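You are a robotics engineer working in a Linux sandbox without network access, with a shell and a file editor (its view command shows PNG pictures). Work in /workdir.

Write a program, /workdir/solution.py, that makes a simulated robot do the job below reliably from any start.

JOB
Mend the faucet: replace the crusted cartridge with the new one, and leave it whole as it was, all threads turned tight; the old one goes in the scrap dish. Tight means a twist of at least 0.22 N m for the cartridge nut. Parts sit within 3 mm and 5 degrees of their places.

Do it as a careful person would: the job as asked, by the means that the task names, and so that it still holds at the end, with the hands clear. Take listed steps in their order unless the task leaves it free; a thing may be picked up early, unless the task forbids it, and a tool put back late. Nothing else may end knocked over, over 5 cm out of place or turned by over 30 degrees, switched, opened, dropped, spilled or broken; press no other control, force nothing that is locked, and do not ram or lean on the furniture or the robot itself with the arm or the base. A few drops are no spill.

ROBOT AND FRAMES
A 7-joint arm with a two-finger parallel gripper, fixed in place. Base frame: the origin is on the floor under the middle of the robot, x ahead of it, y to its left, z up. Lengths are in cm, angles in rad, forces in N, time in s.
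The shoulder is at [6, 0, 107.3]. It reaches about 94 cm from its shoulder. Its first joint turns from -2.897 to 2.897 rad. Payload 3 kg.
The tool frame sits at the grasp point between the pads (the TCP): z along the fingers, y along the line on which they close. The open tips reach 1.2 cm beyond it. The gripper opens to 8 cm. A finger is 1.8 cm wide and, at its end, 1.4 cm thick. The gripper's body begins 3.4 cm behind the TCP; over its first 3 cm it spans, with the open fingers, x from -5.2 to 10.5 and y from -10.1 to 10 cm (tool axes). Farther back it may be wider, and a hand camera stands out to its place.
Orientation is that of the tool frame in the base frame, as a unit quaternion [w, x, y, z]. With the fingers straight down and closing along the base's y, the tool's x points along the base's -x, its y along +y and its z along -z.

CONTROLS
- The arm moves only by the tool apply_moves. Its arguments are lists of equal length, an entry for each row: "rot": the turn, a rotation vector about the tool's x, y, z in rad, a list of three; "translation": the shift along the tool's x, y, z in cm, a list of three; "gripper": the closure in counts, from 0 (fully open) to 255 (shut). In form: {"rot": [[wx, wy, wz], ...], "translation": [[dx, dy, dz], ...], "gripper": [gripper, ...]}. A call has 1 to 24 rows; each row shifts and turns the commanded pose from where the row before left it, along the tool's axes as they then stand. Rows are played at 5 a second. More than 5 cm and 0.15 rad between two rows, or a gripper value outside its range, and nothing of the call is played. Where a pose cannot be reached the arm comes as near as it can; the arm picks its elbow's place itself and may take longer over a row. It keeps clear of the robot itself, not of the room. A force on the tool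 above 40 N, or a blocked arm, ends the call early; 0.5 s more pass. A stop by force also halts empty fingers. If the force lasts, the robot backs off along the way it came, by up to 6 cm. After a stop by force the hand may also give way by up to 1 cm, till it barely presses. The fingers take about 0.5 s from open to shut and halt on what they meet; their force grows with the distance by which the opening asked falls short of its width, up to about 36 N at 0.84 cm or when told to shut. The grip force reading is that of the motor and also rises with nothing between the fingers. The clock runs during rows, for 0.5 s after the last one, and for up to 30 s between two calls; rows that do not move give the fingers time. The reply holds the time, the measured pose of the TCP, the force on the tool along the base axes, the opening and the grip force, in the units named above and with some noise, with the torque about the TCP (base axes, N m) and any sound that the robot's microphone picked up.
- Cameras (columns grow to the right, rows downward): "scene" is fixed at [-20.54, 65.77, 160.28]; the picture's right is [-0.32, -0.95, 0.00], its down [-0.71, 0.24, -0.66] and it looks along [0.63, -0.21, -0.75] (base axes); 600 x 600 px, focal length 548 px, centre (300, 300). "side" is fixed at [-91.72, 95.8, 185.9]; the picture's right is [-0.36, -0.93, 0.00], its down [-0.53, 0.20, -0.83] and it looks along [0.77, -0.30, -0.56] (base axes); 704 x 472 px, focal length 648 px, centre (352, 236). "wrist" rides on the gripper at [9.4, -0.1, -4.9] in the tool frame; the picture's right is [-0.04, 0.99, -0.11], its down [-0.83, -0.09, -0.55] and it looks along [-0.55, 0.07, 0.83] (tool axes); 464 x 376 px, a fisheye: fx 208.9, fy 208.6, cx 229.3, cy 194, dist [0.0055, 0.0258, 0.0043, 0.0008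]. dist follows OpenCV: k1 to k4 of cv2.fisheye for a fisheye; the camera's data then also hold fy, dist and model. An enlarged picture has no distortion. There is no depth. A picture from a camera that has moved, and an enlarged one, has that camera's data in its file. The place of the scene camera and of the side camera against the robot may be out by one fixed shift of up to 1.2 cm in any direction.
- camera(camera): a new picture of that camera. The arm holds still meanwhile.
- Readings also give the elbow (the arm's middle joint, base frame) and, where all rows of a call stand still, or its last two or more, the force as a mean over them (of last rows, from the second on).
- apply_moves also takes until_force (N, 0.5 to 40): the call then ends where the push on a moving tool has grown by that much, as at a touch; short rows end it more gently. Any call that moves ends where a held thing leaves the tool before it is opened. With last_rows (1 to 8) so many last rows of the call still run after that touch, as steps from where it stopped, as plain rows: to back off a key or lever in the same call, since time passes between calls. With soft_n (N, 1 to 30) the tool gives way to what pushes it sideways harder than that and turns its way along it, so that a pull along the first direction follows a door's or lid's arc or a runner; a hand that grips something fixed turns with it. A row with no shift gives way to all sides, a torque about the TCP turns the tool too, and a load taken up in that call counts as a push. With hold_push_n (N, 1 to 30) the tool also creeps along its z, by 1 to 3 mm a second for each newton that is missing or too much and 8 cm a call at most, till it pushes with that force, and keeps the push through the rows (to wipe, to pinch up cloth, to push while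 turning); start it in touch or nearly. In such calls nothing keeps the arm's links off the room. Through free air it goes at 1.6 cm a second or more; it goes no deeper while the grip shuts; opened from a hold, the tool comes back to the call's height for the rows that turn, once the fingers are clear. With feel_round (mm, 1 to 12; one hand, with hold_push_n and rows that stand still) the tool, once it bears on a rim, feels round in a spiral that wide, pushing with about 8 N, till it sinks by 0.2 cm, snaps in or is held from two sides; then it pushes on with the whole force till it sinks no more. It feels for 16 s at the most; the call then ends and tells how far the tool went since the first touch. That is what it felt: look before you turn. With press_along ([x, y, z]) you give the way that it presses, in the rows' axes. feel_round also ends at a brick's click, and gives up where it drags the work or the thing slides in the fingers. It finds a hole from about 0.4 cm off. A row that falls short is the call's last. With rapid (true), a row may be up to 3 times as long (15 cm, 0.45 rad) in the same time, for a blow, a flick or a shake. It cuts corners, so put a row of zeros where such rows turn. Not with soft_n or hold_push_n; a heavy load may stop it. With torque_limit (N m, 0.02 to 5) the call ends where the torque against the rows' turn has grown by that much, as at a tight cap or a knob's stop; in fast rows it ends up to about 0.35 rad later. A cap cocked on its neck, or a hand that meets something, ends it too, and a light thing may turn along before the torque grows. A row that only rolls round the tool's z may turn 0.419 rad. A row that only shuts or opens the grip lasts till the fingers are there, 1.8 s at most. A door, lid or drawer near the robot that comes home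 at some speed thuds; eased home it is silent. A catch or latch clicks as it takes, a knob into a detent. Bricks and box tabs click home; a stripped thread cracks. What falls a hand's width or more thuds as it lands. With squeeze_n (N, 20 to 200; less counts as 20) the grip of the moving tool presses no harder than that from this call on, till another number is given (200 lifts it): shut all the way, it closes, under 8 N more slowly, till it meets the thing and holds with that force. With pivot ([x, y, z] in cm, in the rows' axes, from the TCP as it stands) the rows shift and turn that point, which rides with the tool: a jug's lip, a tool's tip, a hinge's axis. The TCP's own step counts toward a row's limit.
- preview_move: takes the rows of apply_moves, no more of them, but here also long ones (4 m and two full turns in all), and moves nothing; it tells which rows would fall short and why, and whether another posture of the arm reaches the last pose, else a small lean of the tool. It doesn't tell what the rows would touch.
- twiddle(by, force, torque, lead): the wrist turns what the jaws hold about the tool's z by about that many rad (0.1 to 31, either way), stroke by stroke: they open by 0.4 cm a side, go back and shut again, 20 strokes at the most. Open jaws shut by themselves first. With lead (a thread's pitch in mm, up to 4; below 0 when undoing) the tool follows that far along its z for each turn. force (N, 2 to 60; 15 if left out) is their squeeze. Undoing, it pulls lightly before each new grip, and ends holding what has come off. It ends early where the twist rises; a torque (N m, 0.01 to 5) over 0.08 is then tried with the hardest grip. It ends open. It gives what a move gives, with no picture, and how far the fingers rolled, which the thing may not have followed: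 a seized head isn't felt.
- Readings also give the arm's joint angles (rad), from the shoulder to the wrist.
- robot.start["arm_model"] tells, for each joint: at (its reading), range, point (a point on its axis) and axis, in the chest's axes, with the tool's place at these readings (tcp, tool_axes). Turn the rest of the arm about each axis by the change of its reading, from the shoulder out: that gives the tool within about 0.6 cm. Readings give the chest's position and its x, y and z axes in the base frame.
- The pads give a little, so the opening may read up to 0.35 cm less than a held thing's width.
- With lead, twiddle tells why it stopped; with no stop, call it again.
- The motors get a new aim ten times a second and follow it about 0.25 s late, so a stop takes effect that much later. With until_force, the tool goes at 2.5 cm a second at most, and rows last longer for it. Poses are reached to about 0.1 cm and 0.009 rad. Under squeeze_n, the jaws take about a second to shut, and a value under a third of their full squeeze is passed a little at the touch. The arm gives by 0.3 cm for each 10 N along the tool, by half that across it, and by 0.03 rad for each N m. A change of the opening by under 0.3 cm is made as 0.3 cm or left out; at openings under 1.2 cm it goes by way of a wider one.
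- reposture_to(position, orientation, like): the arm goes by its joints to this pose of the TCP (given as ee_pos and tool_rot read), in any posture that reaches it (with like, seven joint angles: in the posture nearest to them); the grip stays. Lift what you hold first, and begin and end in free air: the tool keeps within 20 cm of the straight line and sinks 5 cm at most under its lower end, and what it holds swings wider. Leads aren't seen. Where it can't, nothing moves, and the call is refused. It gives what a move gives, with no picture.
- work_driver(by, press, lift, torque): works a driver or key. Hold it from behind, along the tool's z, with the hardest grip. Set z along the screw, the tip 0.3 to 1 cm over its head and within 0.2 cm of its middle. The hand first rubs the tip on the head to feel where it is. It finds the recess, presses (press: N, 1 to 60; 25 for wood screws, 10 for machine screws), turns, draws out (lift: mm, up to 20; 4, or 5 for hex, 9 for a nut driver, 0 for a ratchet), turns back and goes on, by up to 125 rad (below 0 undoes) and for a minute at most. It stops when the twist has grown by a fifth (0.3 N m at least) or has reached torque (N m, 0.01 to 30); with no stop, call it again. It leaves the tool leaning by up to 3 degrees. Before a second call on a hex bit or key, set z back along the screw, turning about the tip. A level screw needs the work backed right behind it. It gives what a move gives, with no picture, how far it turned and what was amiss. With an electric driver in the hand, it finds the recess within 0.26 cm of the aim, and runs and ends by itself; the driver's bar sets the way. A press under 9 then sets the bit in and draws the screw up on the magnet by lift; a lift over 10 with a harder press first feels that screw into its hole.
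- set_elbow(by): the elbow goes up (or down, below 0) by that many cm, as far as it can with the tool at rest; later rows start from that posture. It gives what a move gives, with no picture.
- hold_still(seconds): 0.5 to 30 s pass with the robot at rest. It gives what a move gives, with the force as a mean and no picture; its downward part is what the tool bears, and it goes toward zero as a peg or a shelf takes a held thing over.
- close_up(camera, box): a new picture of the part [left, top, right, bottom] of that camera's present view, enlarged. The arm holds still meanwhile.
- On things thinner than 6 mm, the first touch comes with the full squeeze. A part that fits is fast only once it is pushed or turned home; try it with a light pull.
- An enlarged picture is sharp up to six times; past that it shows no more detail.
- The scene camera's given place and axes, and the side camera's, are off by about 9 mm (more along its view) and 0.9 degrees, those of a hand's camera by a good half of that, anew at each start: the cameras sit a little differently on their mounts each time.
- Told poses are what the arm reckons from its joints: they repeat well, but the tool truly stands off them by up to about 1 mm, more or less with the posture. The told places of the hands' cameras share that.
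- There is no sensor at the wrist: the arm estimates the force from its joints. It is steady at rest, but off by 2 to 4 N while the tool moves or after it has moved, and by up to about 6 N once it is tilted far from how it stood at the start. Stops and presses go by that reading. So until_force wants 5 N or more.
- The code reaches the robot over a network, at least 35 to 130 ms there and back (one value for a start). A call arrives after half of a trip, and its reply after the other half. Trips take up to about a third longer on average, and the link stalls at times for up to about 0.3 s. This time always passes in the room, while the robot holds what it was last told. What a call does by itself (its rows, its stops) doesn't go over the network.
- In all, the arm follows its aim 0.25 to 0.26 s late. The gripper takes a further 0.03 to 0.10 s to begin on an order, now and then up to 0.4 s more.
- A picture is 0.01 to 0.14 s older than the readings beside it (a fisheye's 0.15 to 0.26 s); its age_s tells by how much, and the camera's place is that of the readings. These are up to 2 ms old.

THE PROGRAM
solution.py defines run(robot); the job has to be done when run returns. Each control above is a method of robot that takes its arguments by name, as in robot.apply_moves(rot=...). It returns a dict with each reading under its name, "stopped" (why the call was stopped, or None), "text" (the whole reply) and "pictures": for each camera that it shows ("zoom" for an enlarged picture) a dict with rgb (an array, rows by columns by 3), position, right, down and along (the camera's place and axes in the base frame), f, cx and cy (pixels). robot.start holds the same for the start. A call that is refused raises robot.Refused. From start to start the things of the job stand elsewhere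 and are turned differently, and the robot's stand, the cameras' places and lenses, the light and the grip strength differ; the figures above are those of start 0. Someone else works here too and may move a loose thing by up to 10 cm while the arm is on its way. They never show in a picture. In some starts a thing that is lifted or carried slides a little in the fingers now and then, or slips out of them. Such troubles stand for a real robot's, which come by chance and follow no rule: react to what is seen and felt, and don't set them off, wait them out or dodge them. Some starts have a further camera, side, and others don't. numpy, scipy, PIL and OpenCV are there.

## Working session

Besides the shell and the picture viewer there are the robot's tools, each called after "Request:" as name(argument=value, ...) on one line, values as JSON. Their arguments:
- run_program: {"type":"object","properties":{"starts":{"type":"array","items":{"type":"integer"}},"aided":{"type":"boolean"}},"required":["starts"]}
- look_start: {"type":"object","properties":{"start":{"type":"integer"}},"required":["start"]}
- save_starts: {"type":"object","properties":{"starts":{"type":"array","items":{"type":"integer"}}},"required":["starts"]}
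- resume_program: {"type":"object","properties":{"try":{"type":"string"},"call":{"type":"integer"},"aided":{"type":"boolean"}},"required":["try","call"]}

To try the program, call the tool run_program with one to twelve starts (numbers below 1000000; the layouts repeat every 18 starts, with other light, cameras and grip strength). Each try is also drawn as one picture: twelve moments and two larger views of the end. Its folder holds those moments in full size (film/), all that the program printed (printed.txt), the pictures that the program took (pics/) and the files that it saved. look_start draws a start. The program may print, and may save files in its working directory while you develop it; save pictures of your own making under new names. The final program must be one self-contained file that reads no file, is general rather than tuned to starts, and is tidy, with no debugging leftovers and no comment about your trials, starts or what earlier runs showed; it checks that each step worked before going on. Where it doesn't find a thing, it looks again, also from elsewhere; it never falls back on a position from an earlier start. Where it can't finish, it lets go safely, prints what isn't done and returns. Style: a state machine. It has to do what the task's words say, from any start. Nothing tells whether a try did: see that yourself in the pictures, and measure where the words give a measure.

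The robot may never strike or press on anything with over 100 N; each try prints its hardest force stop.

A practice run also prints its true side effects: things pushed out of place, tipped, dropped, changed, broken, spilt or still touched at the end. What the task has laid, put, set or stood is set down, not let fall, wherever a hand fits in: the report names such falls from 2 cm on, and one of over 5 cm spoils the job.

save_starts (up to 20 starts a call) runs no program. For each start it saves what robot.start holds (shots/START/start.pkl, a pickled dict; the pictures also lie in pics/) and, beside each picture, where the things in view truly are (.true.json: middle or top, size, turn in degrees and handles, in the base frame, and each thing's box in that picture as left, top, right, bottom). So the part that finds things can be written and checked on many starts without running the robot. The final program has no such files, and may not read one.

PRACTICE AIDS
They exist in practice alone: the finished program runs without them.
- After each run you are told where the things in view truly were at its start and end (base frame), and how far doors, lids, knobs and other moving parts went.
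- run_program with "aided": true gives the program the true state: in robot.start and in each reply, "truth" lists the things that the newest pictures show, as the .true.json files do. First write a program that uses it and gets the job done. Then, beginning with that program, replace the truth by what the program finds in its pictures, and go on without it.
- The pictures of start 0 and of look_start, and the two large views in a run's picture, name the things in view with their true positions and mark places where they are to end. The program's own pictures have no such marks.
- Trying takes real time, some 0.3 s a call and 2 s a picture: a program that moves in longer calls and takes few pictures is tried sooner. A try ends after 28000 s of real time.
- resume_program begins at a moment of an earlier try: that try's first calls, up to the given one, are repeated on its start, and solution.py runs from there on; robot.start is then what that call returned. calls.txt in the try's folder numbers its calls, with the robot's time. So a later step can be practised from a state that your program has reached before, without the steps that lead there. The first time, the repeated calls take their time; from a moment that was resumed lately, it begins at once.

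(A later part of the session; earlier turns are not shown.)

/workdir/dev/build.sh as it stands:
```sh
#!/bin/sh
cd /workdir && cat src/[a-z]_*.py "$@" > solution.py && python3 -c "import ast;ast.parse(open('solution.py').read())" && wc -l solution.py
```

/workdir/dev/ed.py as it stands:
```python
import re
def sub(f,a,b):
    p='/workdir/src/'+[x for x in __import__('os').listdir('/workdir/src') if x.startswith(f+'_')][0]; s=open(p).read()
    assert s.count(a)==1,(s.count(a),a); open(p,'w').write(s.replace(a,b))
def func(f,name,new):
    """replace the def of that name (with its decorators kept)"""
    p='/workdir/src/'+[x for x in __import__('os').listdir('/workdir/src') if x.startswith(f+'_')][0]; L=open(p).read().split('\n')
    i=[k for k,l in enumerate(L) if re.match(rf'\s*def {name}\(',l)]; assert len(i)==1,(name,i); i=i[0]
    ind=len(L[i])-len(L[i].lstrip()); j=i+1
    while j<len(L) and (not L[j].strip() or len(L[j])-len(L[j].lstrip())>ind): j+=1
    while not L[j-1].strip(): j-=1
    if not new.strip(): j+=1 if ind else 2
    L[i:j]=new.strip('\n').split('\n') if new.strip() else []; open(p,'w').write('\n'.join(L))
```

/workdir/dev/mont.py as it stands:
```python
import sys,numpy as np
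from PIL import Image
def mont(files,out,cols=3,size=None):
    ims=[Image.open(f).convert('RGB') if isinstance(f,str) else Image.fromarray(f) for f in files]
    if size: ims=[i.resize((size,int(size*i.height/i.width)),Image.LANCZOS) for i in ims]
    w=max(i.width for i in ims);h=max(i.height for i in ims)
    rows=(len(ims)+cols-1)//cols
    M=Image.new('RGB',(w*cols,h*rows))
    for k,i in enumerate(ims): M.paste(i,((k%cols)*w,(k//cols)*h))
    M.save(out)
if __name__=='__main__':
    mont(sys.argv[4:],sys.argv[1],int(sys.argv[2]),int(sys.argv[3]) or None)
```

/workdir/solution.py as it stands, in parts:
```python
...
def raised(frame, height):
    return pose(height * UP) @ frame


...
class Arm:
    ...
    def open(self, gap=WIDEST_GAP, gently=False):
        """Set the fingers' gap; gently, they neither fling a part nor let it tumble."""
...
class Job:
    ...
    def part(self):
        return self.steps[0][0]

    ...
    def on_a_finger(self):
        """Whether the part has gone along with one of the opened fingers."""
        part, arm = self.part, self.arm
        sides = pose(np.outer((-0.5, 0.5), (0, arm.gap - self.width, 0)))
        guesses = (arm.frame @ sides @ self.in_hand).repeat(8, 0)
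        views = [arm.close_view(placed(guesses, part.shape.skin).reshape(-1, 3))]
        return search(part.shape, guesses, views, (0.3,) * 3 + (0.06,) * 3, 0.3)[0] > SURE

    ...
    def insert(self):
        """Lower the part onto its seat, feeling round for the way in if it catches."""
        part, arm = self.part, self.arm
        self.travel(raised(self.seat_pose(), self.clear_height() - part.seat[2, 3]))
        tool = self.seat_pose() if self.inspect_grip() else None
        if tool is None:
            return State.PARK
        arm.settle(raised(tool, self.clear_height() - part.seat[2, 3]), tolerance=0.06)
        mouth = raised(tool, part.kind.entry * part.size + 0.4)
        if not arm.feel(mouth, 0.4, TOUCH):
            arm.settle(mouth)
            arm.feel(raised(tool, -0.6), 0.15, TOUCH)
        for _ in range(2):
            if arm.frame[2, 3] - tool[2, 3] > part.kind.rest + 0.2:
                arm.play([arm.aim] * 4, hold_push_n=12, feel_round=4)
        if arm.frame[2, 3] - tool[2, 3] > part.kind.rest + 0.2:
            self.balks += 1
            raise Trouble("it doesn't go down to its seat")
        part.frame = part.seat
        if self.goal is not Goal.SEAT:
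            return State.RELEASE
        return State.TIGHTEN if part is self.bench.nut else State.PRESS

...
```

```bash
cd /workdir && python3 - <<'E'
exec(open('/workdir/dev/ed.py').read())
sub('g','''        part, arm = self.part, self.arm
        arm.sounds = ""
        for force in''','''        part, arm = self.part, self.arm
        for force in''')
sub('g','''        mouth = raised(tool, part.kind.entry * part.size + 0.4)
''','''        mouth = raised(tool, part.kind.entry * part.size + 0.4)
        arm.sounds = ""
''')
E
dev/build.sh; diff solution.py dev/clean_v4.py; ls runs/060_start190 runs/059_start180 2>/dev/null; ls runs/*/log.txt | tail -30; cat dev/tail.py; grep -h -i snap runs/05[4-9]*/log.txt runs/06*/log.txt | cut -c1-200 | head -80
```

```text
2045 solution.py
1940d1939
<         arm.sounds = ""
1957a1957
>         arm.sounds = ""
runs/059_start180:
calls.txt
film
film.png
pics
printed.txt
solution.py

runs/060_start190:
calls.txt
film
film.png
pics
printed.txt
solution.py
runs/057_start164/log.txt
runs/057_start165/log.txt
runs/057_start166/log.txt
runs/057_start167/log.txt
runs/057_start168/log.txt
runs/057_start169/log.txt
runs/057_start170/log.txt
runs/057_start171/log.txt
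runs/057_start172/log.txt
runs/057_start173/log.txt
runs/057_start175/log.txt
runs/057_start176/log.txt
runs/058_start143/log.txt
runs/058_start145/log.txt
runs/058_start149/log.txt
runs/058_start162/log.txt
runs/058_start167/log.txt
runs/058_start169/log.txt
runs/063_start178/log.txt
runs/063_start184/log.txt
runs/063_start189/log.txt
runs/063_start191/log.txt
runs/063_start193/log.txt
runs/063_start199/log.txt
runs/066_start180/log.txt
runs/066_start184/log.txt
runs/066_start187/log.txt
runs/066_start189/log.txt
runs/066_start193/log.txt
runs/066_start199/log.txt


# ======== development recorder ========
import faulthandler, pickle, sys, time as _t
_T0=_t.time()
_LOG=open('log.txt','w'); _REC=[]; _J=[None]
def _log(*a):
    _LOG.write(" ".join(map(str,a))+"\n"); _LOG.flush()
def _f(F): return 'None' if F is None else f"({F[0,3]:.2f},{F[1,3]:.2f},{F[2,3]:.2f}) y{math.degrees(heading(F)):.1f} t{math.degrees(tilt(F)):.1f}"
class _Spy:
    def __init__(s,r): s._r=r; s.start=r.start; s.Refused=r.Refused; s.truth={}; s.n=0; s.pics=0; s._see(r.start)
    def _see(s,r):
        for t in r.get('truth') or []: s.truth[t['name']]=t
    def __getattr__(s,name):
        def f(**k):
            faulthandler.dump_traceback_later(240,exit=True,file=_LOG)
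            if _t.time()-_T0>3600: raise SystemExit('too long')
            r=getattr(s._r,name)(**k); s.n+=1; s._see(r)
            if r.get('pictures'): s.pics+=1
            if name not in('hold_still','camera','close_up','preview_move'):
                o={a:b for a,b in k.items() if a not in('rot','translation','gripper')}
                _log(f"      {s.n} {name[:7]} t={r['time_s']} n={len(k.get('rot',[]))} {o or ''} p={r['ee_pos']} F={r['force']} Mz={r['moment'][2]} gap={r['finger_gap']} j7={r['joint angles'][6]} j3={r['joint angles'][2]} cy={s.truth.get('new cartridge',{}).get('yaw')}",r.get('heard') or '',r.get('fingers rolled') or '',(r['stopped'] or '')[:70])
            return r
        return f
def _true(name):
    for k,t in _J[0].robot.truth.items():
        if name in k and 'centre' in t:
            c=np.array(t['centre']); y=math.radians(t['yaw'])
            if name=='lever' and t['tilt']<5: c=c-(t['size'][0]-t['size'][1])/2*level(y)
            return f"TRUE ({c[0]:.2f},{c[1]:.2f},{t['foot_top_z'][0]}) y{t['yaw']} t{t['tilt']}"
    return ''
_search=search
def search(shape,guesses,views,*a,**k):
    t=_t.time(); r=_search(shape,guesses,views,*a,**k)
    _log(f"    search<{sys._getframe(1).f_code.co_name} pic{_J[0].robot.pics} b={r[0]:.2f} {_f(r[1])} n={len(guesses)} {_t.time()-t:.1f}s",_true(_J[0].part.name) if _J[0].steps else '')
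    _REC.append(('fit',sys._getframe(1).f_code.co_name,_J[0].part.name if _J[0].steps else '',[v._id for v in views],r,{t.name:t.frame for t in _J[0].bench.things()} if _J[0].bench else {},_J[0].bench.size if _J[0].bench else 1,_J[0].arm.mount.error))
    return r
_init=View.__init__
def _vinit(s,picture,mount=None,blockers=()):
    _init(s,picture,mount,blockers); s._id=len(_REC); j=_J[0]
    p=dict(picture); p['rgb']=cv2.imencode('.jpg',s.rgb,[1,98,7,0x111111])[1]
    _REC.append(('view',p,(j.arm.frame,j.arm.gap) if blockers else None,dict(j.robot.truth) if j else {}))
View.__init__=_vinit
def _wrap(name):
    f=getattr(Job,name)
    def g(s):
        _log(f"{name.upper()} n={s.robot.n}",*((s.part.name,_f(s.part.frame),_true(s.part.name)) if s.steps else ()))
        try: r=f(s)
        except Exception as e: _log('  !!',repr(e)); raise
        if name=='measure':
            b=s.bench; _log('  MEASURED',_f(b.body.frame),f'size {b.size:.3f} lever {11.6*b.size:.2f}',np.round(s.arm.mount.error[:3,3],2),_true('shroud'),s.robot.truth.get('faucet scrap',{}).get('top'),s.robot.truth.get('faucet lever',{}).get('size'),s.robot.truth.get('faucet lever',{}).get('foot_top_z'),'\n  leaflet',_f(None if b.leaflet.frame is None else b.leaflet.frame@pose((0,9.5,0))),_true('leaflet'),'\n  dish',_f(b.dish.frame),'new',_f(b.new.frame),_true('new'))
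        return r
    setattr(Job,name,g)
for _s in State:
    if _s is not State.END: _wrap(_s.name.lower())
_print=print
def print(*a,**k):
    if k or not str(a[0]).startswith('The ') or 'mended' in a[0]: _print(*a,**k)
def run(robot):
    t=_t.time(); j=_J[0]=Job(_Spy(robot))
    try: j.run()
    finally:
        pickle.dump(_REC,open('rec.pkl','wb')); print('calls',j.robot.n,'pics',j.robot.pics,'real',round(_t.time()-t))
      468 apply_m t=1372.3 n=4 {'hold_push_n': 12, 'feel_round': 4} p=[58.18, 33.52, 84.18] F=[-1.1, -0.1, -0.1] gap=5.31 j7=-2.285 j3=0.251 cy=-82.0 snap  stopped in row 4: it sank and bears again, o
      496 apply_m t=1424.5 n=15 {'until_force': 20} p=[58.18, 33.52, 83.86] F=[0.6, -0.1, 1.4] gap=5.45 j7=-0.642 j3=-0.012 cy=-82.0 snap  stopped in row 12: the force on the tool changed by as much a
      528 apply_m t=1467.2 n=15 {'until_force': 20} p=[58.18, 33.69, 86.45] F=[0.5, 1.2, 1.8] gap=4.01 j7=-1.07 j3=0.073 cy=-82.0 snap  stopped in row 14: the force on the tool changed by as much as w
      249 apply_m t=538.1 n=15 {'until_force': 20} p=[48.35, 56.5, 83.99] F=[-1.6, -1.7, 2.2] gap=5.26 j7=0.08 j3=0.173 cy=-46.0 snap  stopped in row 15: the force on the tool changed by as much as wa
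      278 apply_m t=582.8 n=20 {'until_force': 29} p=[48.36, 56.48, 86.49] F=[-1.5, 0.4, 1.0] gap=3.95 j7=-1.258 j3=0.283 cy=-46.0 snap  stopped in row 16: the force on the tool changed by as much as 
      273 apply_m t=579.8 n=20 {'until_force': 29} p=[30.42, 71.66, 83.78] F=[1.5, 0.0, 4.0] gap=5.25 j7=0.134 j3=0.206 cy=-41.0 snap  stopped in row 19: the force on the tool changed by as much as wa
      310 apply_m t=631.8 n=20 {'until_force': 29} p=[30.1, 71.73, 86.3] F=[0.1, -6.3, 4.4] gap=3.91 j7=-1.07 j3=0.286 cy=-41.0 snap  stopped in row 20: the force on the tool changed by as much as was
      259 apply_m t=582.0 n=15 {'until_force': 20} p=[20.73, 52.54, 82.74] F=[0.1, -1.1, 0.2] gap=5.22 j7=0.288 j3=0.227 cy=-36.0 snap  stopped in row 11: the force on the tool changed by as much as w
      287 apply_m t=625.5 n=20 {'until_force': 29} p=[20.68, 52.58, 85.22] F=[-1.3, 0.5, -0.6] gap=3.92 j7=-1.023 j3=0.45 cy=-36.0 snap  stopped in row 15: the force on the tool changed by as much as 
      309 apply_m t=822.9 n=15 {'until_force': 20} p=[37.03, 64.07, 84.35] F=[-0.6, -3.4, 0.7] gap=5.54 j7=-0.033 j3=0.093 cy=-50.0 snap  stopped in row 11: the force on the tool changed by as much as
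      371 apply_m t=927.7 n=20 {'until_force': 29} p=[37.02, 64.06, 86.89] F=[-1.0, -4.1, 5.3] gap=4.03 j7=-0.85 j3=-0.115 cy=-50.0 snap  stopped in row 13: the force on the tool passed its limit at 4
      247 apply_m t=555.0 n=15 {'until_force': 20} p=[26.58, 61.06, 83.56] F=[-1.2, -2.2, -0.8] gap=5.33 j7=0.236 j3=0.14 cy=-37.0 snap  stopped in row 15: the force on the tool changed by as much as 
      278 apply_m t=598.5 n=15 {'until_force': 20} p=[26.48, 61.12, 86.38] F=[2.9, -1.0, -2.5] gap=4.0 j7=-1.014 j3=0.384 cy=-37.0 snap  stopped in row 13: the force on the tool changed by as much as 
      264 apply_m t=619.6 n=15 {'until_force': 20} p=[25.95, 54.13, 82.49] F=[1.0, 0.6, 0.2] gap=5.24 j7=0.12 j3=-0.051 cy=-48.0 snap  stopped in row 14: the force on the tool changed by as much as wa
      296 apply_m t=667.8 n=20 {'until_force': 29} p=[25.93, 54.02, 85.28] F=[-0.5, -4.0, 1.4] gap=3.91 j7=-0.995 j3=0.201 cy=-48.0 snap  stopped in row 14: the force on the tool changed by as much as
      250 apply_m t=553.6 n=15 {'until_force': 20} p=[37.33, 60.76, 82.59] F=[1.7, -1.3, -0.1] gap=5.19 j7=0.349 j3=0.145 cy=-2.0 snap  stopped in row 14: the force on the tool changed by as much as w
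      283 apply_m t=600.1 n=15 {'until_force': 20} p=[37.42, 60.74, 85.0] F=[1.2, 0.8, 0.5] gap=3.93 j7=0.977 j3=-0.187 cy=-2.0 snap  stopped in row 15: the force on the tool changed by as much as was
      350 apply_m t=686.6 n=15 {'until_force': 20} p=[34.77, 62.45, 83.72] F=[2.1, -1.1, 1.7] gap=5.43 j7=0.136 j3=0.049 cy=-42.0 snap  stopped in row 15: the force on the tool changed by as much as w
      546 apply_m t=1010.7 n=20 {'until_force': 29} p=[34.64, 62.38, 86.16] F=[-7.4, -13.0, 34.4] gap=4.13 j7=1.656 j3=-0.197 cy=-42.0 snap  
      562 apply_m t=1035.1 n=15 {'until_force': 20} p=[34.63, 62.37, 86.18] F=[-1.3, -2.3, 4.3] gap=4.13 j7=1.674 j3=-0.183 cy=-41.0 snap  stopped in row 14: the force on the tool changed by as much a
      245 apply_m t=533.9 n=15 {'until_force': 20} p=[38.55, 50.97, 82.22] F=[-0.2, 2.5, -0.1] gap=5.2 j7=-0.035 j3=0.042 cy=-49.0 snap  stopped in row 13: the force on the tool changed by as much as 
      279 apply_m t=580.9 n=20 {'until_force': 29} p=[38.45, 50.88, 84.97] F=[1.0, 2.7, 2.4] gap=3.87 j7=-1.127 j3=0.3 cy=-49.0 snap  stopped in row 15: the force on the tool changed by as much as was
      356 apply_m t=796.8 n=15 {'until_force': 20} p=[61.55, 36.75, 84.02] F=[-1.7, 1.6, 5.1] gap=5.23 j7=0.332 j3=0.014 cy=-75.0 snap  stopped in row 12: the force on the tool changed by as much as w
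      389 apply_m t=844.7 n=20 {'until_force': 29} p=[61.54, 36.83, 86.47] F=[-4.0, -1.6, 3.0] gap=3.84 j7=-1.086 j3=0.307 cy=-75.0 snap  stopped in row 18: the force on the tool changed by as much as
      261 apply_m t=615.5 n=15 {'until_force': 20} p=[16.56, 59.72, 83.31] F=[0.6, -2.5, -0.9] gap=5.31 j7=0.34 j3=0.272 cy=-31.0 snap  stopped in row 12: the force on the tool changed by as much as w
      294 apply_m t=663.5 n=15 {'until_force': 20} p=[16.44, 59.71, 85.87] F=[1.4, 0.5, 1.0] gap=3.97 j7=-0.916 j3=0.513 cy=-31.0 snap  stopped in row 13: the force on the tool changed by as much as w
      395 apply_m t=818.1 n=15 {'until_force': 20} p=[58.18, 33.61, 83.66] F=[-2.6, -0.1, -0.5] gap=5.38 j7=0.098 j3=-0.031 cy=-83.0 snap  stopped in row 11: the force on the tool changed by as much a
      427 apply_m t=860.9 n=15 {'until_force': 20} p=[58.13, 33.47, 86.28] F=[-1.8, -0.2, 1.8] gap=4.02 j7=-1.028 j3=0.206 cy=-83.0 snap  stopped in row 12: the force on the tool changed by as much as
```

```bash
cd /workdir/runs/068_start216/pics && ls *.png | tail -62 | tr '\n' ' ' && python3 /workdir/dev/mont.py /tmp/m216.png 9 170 $(ls *.png | tail -62)
```

```text
254_zoom.png 261_zoom.png 265_zoom.png 273_zoom.png 290_zoom.png 292_zoom.png 297_zoom.png 301_zoom.png 306_zoom.png 310_zoom.png 318_zoom.png 331_zoom.png 338_zoom.png 342_zoom.png 353_zoom.png 359_zoom.png 364_zoom.png 368_zoom.png 375_zoom.png 379_zoom.png 384_zoom.png 389_wrist.png 398_zoom.png 401_zoom.png 409_zoom.png 413_zoom.png 417_zoom.png 424_zoom.png 428_zoom.png 433_zoom.png 439_wrist.png 448_zoom.png 451_zoom.png 459_zoom.png 463_zoom.png 467_zoom.png 473_zoom.png 477_zoom.png 489_zoom.png 493_zoom.png 498_zoom.png 503_zoom.png 507_zoom.png 512_zoom.png 517_wrist.png 526_zoom.png 531_zoom.png 535_zoom.png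 540_zoom.png 546_zoom.png 553_zoom.png 558_zoom.png 562_zoom.png 568_zoom.png 572_zoom.png 585_zoom.png 591_zoom.png 595_zoom.png 601_zoom.png 605_zoom.png 614_zoom.png 628_zoom.png 
```

Request:
run_program(starts=[225,226,227,228,229,230,231,232,233,234,235,236])

```text
start 225: the program ran to its end; ended at 656 s after 351 calls; force stops 1, the hardest at 40 N; side effects: none; picture: runs/074_start225/film.png
truly, at the start (base frame, cm): new cartridge middle [24.9, 79.1, 77.5], turned -1.0 degrees; faucet shroud middle [34.7, 62.3, 82.5], turned -41.0 degrees; faucet lever middle [37.4, 59.9, 85.8], turned -41.0 degrees; faucet scrap top [63.8, 50.0, 74.5], turned -72.0 degrees
truly, at the end (base frame, cm): new cartridge middle [34.6, 62.2, 83.0], turned -40.0 degrees; faucet shroud middle [34.7, 62.3, 82.5], turned -42.0 degrees; faucet lever middle [37.4, 59.9, 85.8], turned -41.0 degrees; crusted cartridge middle [63.9, 50.1, 77.9], turned -10.0 degrees; faucet scrap top [63.8, 50.0, 74.5], turned -72.0 degrees; leaflet middle [48.9, 91.2, 88.1], turned -37.0 degrees; scrap dish middle [63.8, 50.0, 75.6], turned -72.0 degrees
The lever is set aside.
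The shroud is set aside.
The cartridge nut is set aside.
The crusted cartridge is put in the scrap dish.
The new cartridge is fitted.
The cartridge nut is fitted.
The shroud is fitted.
The lever is fitted.
The faucet is mended.

start 226: the program ran to its end; ended at 580 s after 314 calls; force stops 0; side effects: none; picture: runs/074_start226/film.png
truly, at the start (base frame, cm): new cartridge middle [34.4, 43.1, 76.3], turned -30.0 degrees; faucet shroud middle [38.5, 50.8, 81.0], turned -49.0 degrees; faucet lever middle [40.7, 48.2, 84.2], turned -49.0 degrees; faucet scrap top [55.0, 17.7, 73.5], turned -30.0 degrees
truly, at the end (base frame, cm): new cartridge middle [38.4, 50.8, 81.6], turned -49.0 degrees; faucet shroud middle [38.5, 50.8, 81.0], turned -50.0 degrees; faucet lever middle [40.7, 48.2, 84.2], turned -49.0 degrees; crusted cartridge middle [55.0, 17.8, 76.7], turned -30.0 degrees; faucet scrap top [55.0, 17.7, 73.5], turned -30.0 degrees; leaflet middle [63.9, 73.8, 86.3], turned -54.0 degrees
The lever is set aside.
The shroud is set aside.
The cartridge nut is set aside.
The crusted cartridge is put in the scrap dish.
The new cartridge is fitted.
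The cartridge nut is fitted.
The shroud is fitted.
The lever is fitted.
The faucet is mended.

start 227: the program ran to its end; ended at 859 s after 449 calls; force stops 0; side effects: none; picture: runs/074_start227/film.png
truly, at the start (base frame, cm): new cartridge middle [44.5, 75.4, 78.0], turned 2.0 degrees; faucet shroud middle [61.6, 36.8, 82.7], turned -76.0 degrees; faucet lever middle [62.4, 33.4, 85.9], turned -76.0 degrees; faucet scrap top [57.8, 6.1, 75.3], turned -57.0 degrees
truly, at the end (base frame, cm): new cartridge middle [61.4, 36.8, 83.2], turned -76.0 degrees; faucet shroud middle [61.6, 36.8, 82.7], turned -68.0 degrees; faucet lever middle [62.4, 33.4, 85.9], turned -76.0 degrees; crusted cartridge middle [58.0, 5.9, 78.4], turned -30.0 degrees; faucet scrap top [57.8, 6.1, 75.3], turned -57.0 degrees; leaflet middle [98.0, 39.6, 87.4], turned -72.0 degrees; scrap dish middle [57.8, 6.1, 76.4], turned -57.0 degrees
The lever is set aside.
lift (shroud): it slipped out of the fingers
The shroud is set aside.
park (cartridge nut): it slipped out of the fingers
The cartridge nut is set aside.
The crusted cartridge is put in the scrap dish.
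The new cartridge is fitted.
The cartridge nut is fitted.
The shroud is fitted.
The lever is fitted.
The faucet is mended.

start 228: the program ran to its end; ended at 644 s after 321 calls; force stops 0; side effects: none; picture: runs/074_start228/film.png
truly, at the start (base frame, cm): new cartridge middle [9.1, 58.3, 78.1], turned 6.0 degrees; faucet shroud middle [34.1, 54.3, 82.9], turned -45.0 degrees; faucet lever middle [36.6, 51.8, 86.2], turned -45.0 degrees; faucet scrap top [57.3, 32.4, 75.2], turned -59.0 degrees; leaflet middle [47.9, 73.8, 88.4], turned -58.0 degrees
truly, at the end (base frame, cm): new cartridge middle [34.1, 54.2, 83.4], turned -46.0 degrees; faucet shroud middle [34.1, 54.3, 82.9], turned -42.0 degrees; faucet lever middle [36.7, 51.8, 86.2], turned -45.0 degrees; crusted cartridge middle [57.4, 32.5, 78.5], turned -10.0 degrees; faucet scrap top [57.3, 32.4, 75.2], turned -59.0 degrees; leaflet middle [47.9, 73.8, 88.4], turned -58.0 degrees; scrap dish middle [57.3, 32.4, 76.3], turned -59.0 degrees
The lever is set aside.
The shroud is set aside.
The cartridge nut is set aside.
The crusted cartridge is put in the scrap dish.
The new cartridge is fitted.
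The cartridge nut is fitted.
The shroud is fitted.
The lever is fitted.
The faucet is mended.

start 229: the program ran to its end; ended at 899 s after 447 calls; force stops 0; side effects: none; picture: runs/074_start229/film.png
truly, at the start (base frame, cm): new cartridge middle [4.2, 51.7, 77.0], turned 100.0 degrees; faucet shroud middle [16.6, 59.7, 81.9], turned -32.0 degrees; faucet lever middle [19.6, 57.8, 85.2], turned -32.0 degrees; faucet scrap top [26.9, 39.5, 74.2], turned -46.0 degrees; scrap dish middle [26.9, 39.5, 75.2], turned -46.0 degrees
truly, at the end (base frame, cm): new cartridge middle [16.5, 59.6, 82.4], turned -35.0 degrees; faucet shroud middle [16.6, 59.7, 81.9], turned -33.0 degrees; faucet lever middle [19.5, 57.7, 85.2], turned -33.0 degrees; crusted cartridge middle [26.9, 39.5, 77.4], turned 10.0 degrees; faucet scrap top [26.9, 39.5, 74.2], turned -46.0 degrees; leaflet middle [34.8, 71.9, 87.4], turned -26.0 degrees; scrap dish middle [26.9, 39.5, 75.2], turned -46.0 degrees
The lever is set aside.
The shroud is set aside.
lift (cartridge nut): it slipped out of the fingers
The cartridge nut is set aside.
The crusted cartridge is put in the scrap dish.
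approach (new cartridge): it is not where it was
The new cartridge is fitted.
The cartridge nut is fitted.
The shroud is fitted.
The lever is fitted.
The faucet is mended.

start 230: the program ran to its end; ended at 796 s after 407 calls; force stops 0; side effects: none; picture: runs/074_start230/film.png
truly, at the start (base frame, cm): new cartridge middle [59.1, 72.5, 77.4], turned -70.0 degrees; faucet shroud middle [58.1, 33.6, 82.2], turned -82.0 degrees; faucet lever middle [58.6, 30.0, 85.6], turned -82.0 degrees; faucet scrap top [57.1, 7.2, 74.4], turned -106.0 degrees
truly, at the end (base frame, cm): new cartridge middle [57.9, 33.5, 82.8], turned -81.0 degrees; faucet shroud middle [58.1, 33.6, 82.2], turned -86.0 degrees; faucet lever middle [58.6, 30.0, 85.6], turned -82.0 degrees; crusted cartridge middle [57.1, 7.1, 77.7], turned -30.0 degrees; faucet scrap top [57.1, 7.2, 74.4], turned -106.0 degrees; leaflet middle [85.5, 45.3, 87.6], turned -69.0 degrees; scrap dish middle [57.1, 7.2, 75.5], turned -106.0 degrees
The lever is set aside.
The shroud is set aside.
park (cartridge nut): it slipped out of the fingers
The cartridge nut is set aside.
The crusted cartridge is put in the scrap dish.
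The new cartridge is fitted.
insert (cartridge nut): it doesn't go down to its seat
The cartridge nut is fitted.
The shroud is fitted.
The lever is fitted.
The faucet is mended.

start 231: the program ran to its end; ended at 658 s after 341 calls; force stops 0; side effects: none; picture: runs/074_start231/film.png
truly, at the start (base frame, cm): new cartridge middle [13.6, 77.6, 76.4], turned -156.0 degrees; faucet shroud middle [26.0, 63.5, 81.1], turned -30.0 degrees; faucet lever middle [29.0, 61.8, 84.3], turned -30.0 degrees; faucet scrap top [56.7, 38.5, 73.6], turned -66.0 degrees; scrap dish middle [56.7, 38.5, 74.6], turned -66.0 degrees
truly, at the end (base frame, cm): new cartridge middle [25.9, 63.4, 81.6], turned -30.0 degrees; faucet shroud middle [26.0, 63.5, 81.1], turned -30.0 degrees; faucet lever middle [29.0, 61.8, 84.3], turned -29.0 degrees; crusted cartridge middle [56.8, 38.5, 76.8], turned -10.0 degrees; faucet scrap top [56.7, 38.5, 73.6], turned -66.0 degrees; leaflet middle [44.2, 86.5, 86.8], turned -12.0 degrees
The lever is set aside.
The shroud is set aside.
The cartridge nut is set aside.
The crusted cartridge is put in the scrap dish.
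The new cartridge is fitted.
The cartridge nut is fitted.
The shroud is fitted.
The lever is fitted.
The faucet is mended.

start 232: the program ran to its end; ended at 598 s after 321 calls; force stops 0; side effects: none; picture: runs/074_start232/film.png
truly, at the start (base frame, cm): new cartridge middle [31.4, 75.5, 76.9], turned -117.0 degrees; faucet shroud middle [34.6, 46.2, 81.9], turned -48.0 degrees; faucet lever middle [37.1, 43.5, 85.4], turned -48.0 degrees; faucet scrap top [62.2, 20.0, 73.9], turned -68.0 degrees
truly, at the end (base frame, cm): new cartridge middle [34.5, 46.2, 82.5], turned -48.0 degrees; faucet shroud middle [34.6, 46.2, 81.9], turned -46.0 degrees; faucet lever middle [37.1, 43.5, 85.4], turned -48.0 degrees; crusted cartridge middle [62.2, 20.2, 77.3], turned -30.0 degrees; faucet scrap top [62.2, 20.0, 73.9], turned -68.0 degrees; leaflet middle [64.6, 53.9, 86.7], turned -68.0 degrees
The lever is set aside.
The shroud is set aside.
The cartridge nut is set aside.
The crusted cartridge is put in the scrap dish.
The new cartridge is fitted.
The cartridge nut is fitted.
The shroud is fitted.
The lever is fitted.
The faucet is mended.

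start 233: the program ran to its end; ended at 607 s after 322 calls; force stops 0; side effects: none; picture: runs/074_start233/film.png
truly, at the start (base frame, cm): new cartridge middle [10.7, 56.3, 76.7], turned 69.0 degrees; faucet shroud middle [26.0, 54.0, 81.5], turned -44.0 degrees; faucet lever middle [28.5, 51.6, 84.8], turned -44.0 degrees; faucet scrap top [39.0, 24.3, 73.8], turned -69.0 degrees; scrap dish middle [39.0, 24.3, 74.9], turned -69.0 degrees; leaflet middle [43.3, 67.2, 86.2], turned -31.0 degrees
truly, at the end (base frame, cm): new cartridge middle [25.9, 53.9, 82.1], turned -43.0 degrees; faucet shroud middle [26.0, 54.0, 81.5], turned -43.0 degrees; faucet lever middle [28.6, 51.6, 84.8], turned -43.0 degrees; crusted cartridge middle [38.9, 24.2, 77.1], turned -10.0 degrees; faucet scrap top [39.0, 24.3, 73.8], turned -69.0 degrees; leaflet middle [43.3, 67.2, 86.2], turned -31.0 degrees; scrap dish middle [39.0, 24.3, 74.9], turned -69.0 degrees
The lever is set aside.
The shroud is set aside.
The cartridge nut is set aside.
The crusted cartridge is put in the scrap dish.
The new cartridge is fitted.
The cartridge nut is fitted.
The shroud is fitted.
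The lever is fitted.
The faucet is mended.

start 234: the program ran to its end; ended at 682 s after 351 calls; force stops 0; side effects: none; picture: runs/074_start234/film.png
truly, at the start (base frame, cm): new cartridge middle [33.4, 69.1, 77.1], turned -175.0 degrees; faucet shroud middle [36.0, 55.2, 81.9], turned -43.0 degrees; faucet lever middle [38.6, 52.8, 85.2], turned -43.0 degrees; faucet scrap top [41.8, 30.5, 74.2], turned -30.0 degrees
truly, at the end (base frame, cm): new cartridge middle [35.9, 55.0, 82.4], turned -43.0 degrees; faucet shroud middle [36.0, 55.2, 81.9], turned -43.0 degrees; faucet lever middle [38.5, 52.7, 85.2], turned -43.0 degrees; crusted cartridge middle [41.8, 30.6, 77.5], turned -10.0 degrees; faucet scrap top [41.8, 30.5, 74.2], turned -30.0 degrees; leaflet middle [43.9, 81.0, 87.2], turned -47.0 degrees; scrap dish middle [41.8, 30.5, 75.2], turned -30.0 degrees
The lever is set aside.
The shroud is set aside.
The cartridge nut is set aside.
The crusted cartridge is put in the scrap dish.
The new cartridge is fitted.
The cartridge nut is fitted.
The shroud is fitted.
The lever is fitted.
The faucet is mended.

start 235: the program ran to its end; ended at 1201 s after 609 calls; force stops 0; side effects: none; picture: runs/074_start235/film.png
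truly, at the start (base frame, cm): new cartridge middle [45.3, 21.9, 77.1], turned -180.0 degrees; faucet shroud middle [57.5, 9.1, 82.0], turned -97.0 degrees; faucet lever middle [57.0, 5.5, 85.4], turned -97.0 degrees; faucet scrap top [45.3, -12.7, 74.1], turned -76.0 degrees; scrap dish middle [45.3, -12.7, 75.1], turned -76.0 degrees
truly, at the end (base frame, cm): new cartridge middle [57.4, 9.2, 82.6], turned -97.0 degrees; faucet shroud middle [57.5, 9.1, 82.0], turned 167.0 degrees; faucet lever middle [57.1, 5.5, 85.4], turned -97.0 degrees; crusted cartridge middle [45.5, -12.5, 77.5], turned 109.0 degrees; faucet scrap top [45.3, -12.7, 74.1], turned -76.0 degrees; leaflet middle [80.6, 8.5, 86.8], turned -100.0 degrees; scrap dish middle [45.3, -12.7, 75.1], turned -76.0 degrees
The lever is set aside.
park (shroud): it slipped out of the fingers
seek (shroud): the fingers didn't close on it
The shroud is set aside.
The cartridge nut is set aside.
lift (crusted cartridge): it slipped out of the fingers
lift (crusted cartridge): it slipped out of the fingers
The crusted cartridge is put in the scrap dish.
The new cartridge is fitted.
The cartridge nut is fitted.
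The shroud is fitted.
The lever is fitted.
The faucet is mended.

start 236: the program ran to its end; ended at 816 s after 448 calls; force stops 0; side effects: none; picture: runs/074_start236/film.png
truly, at the start (base frame, cm): new cartridge middle [17.5, 71.1, 77.7], turned 33.0 degrees; faucet shroud middle [48.3, 56.5, 82.5], turned -47.0 degrees; faucet lever middle [50.7, 53.9, 85.7], turned -47.0 degrees; faucet scrap top [71.0, 30.5, 74.8], turned -8.0 degrees
truly, at the end (base frame, cm): new cartridge middle [48.2, 56.4, 83.0], turned -46.0 degrees; faucet shroud middle [48.3, 56.5, 82.5], turned -1.0 degrees; faucet lever middle [50.7, 53.9, 85.7], turned -47.0 degrees; crusted cartridge middle [71.1, 30.5, 78.0], turned -30.0 degrees; faucet scrap top [71.0, 30.5, 74.8], turned -8.0 degrees; leaflet middle [59.4, 74.2, 86.7], turned -55.0 degrees; scrap dish middle [71.0, 30.5, 75.8], turned -8.0 degrees
The lever is set aside.
The shroud is set aside.
The cartridge nut is set aside.
The crusted cartridge is put in the scrap dish.
The new cartridge is fitted.
The cartridge nut is fitted.
insert (shroud): it slipped out of the fingers
release (shroud): it is not where it was
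The shroud is fitted.
The lever is fitted.
The faucet is mended.
```

```bash
cd /workdir && cp solution.py dev/clean_v5.py && cd runs/074_start235/pics && ls *zoom.png | sed -n 9,38p | tr '\n' ' ' && python3 /workdir/dev/mont.py /tmp/m235.png 6 260 $(ls *zoom.png | sed -n 9,38p)
```

```text
082_zoom.png 091_zoom.png 103_zoom.png 111_zoom.png 117_zoom.png 121_zoom.png 142_zoom.png 147_zoom.png 151_zoom.png 158_zoom.png 162_zoom.png 167_zoom.png 181_zoom.png 184_zoom.png 194_zoom.png 198_zoom.png 203_zoom.png 210_zoom.png 213_zoom.png 219_zoom.png 232_zoom.png 236_zoom.png 250_zoom.png 255_zoom.png 260_zoom.png 264_zoom.png 327_zoom.png 340_zoom.png 346_zoom.png 375_zoom.png 
```

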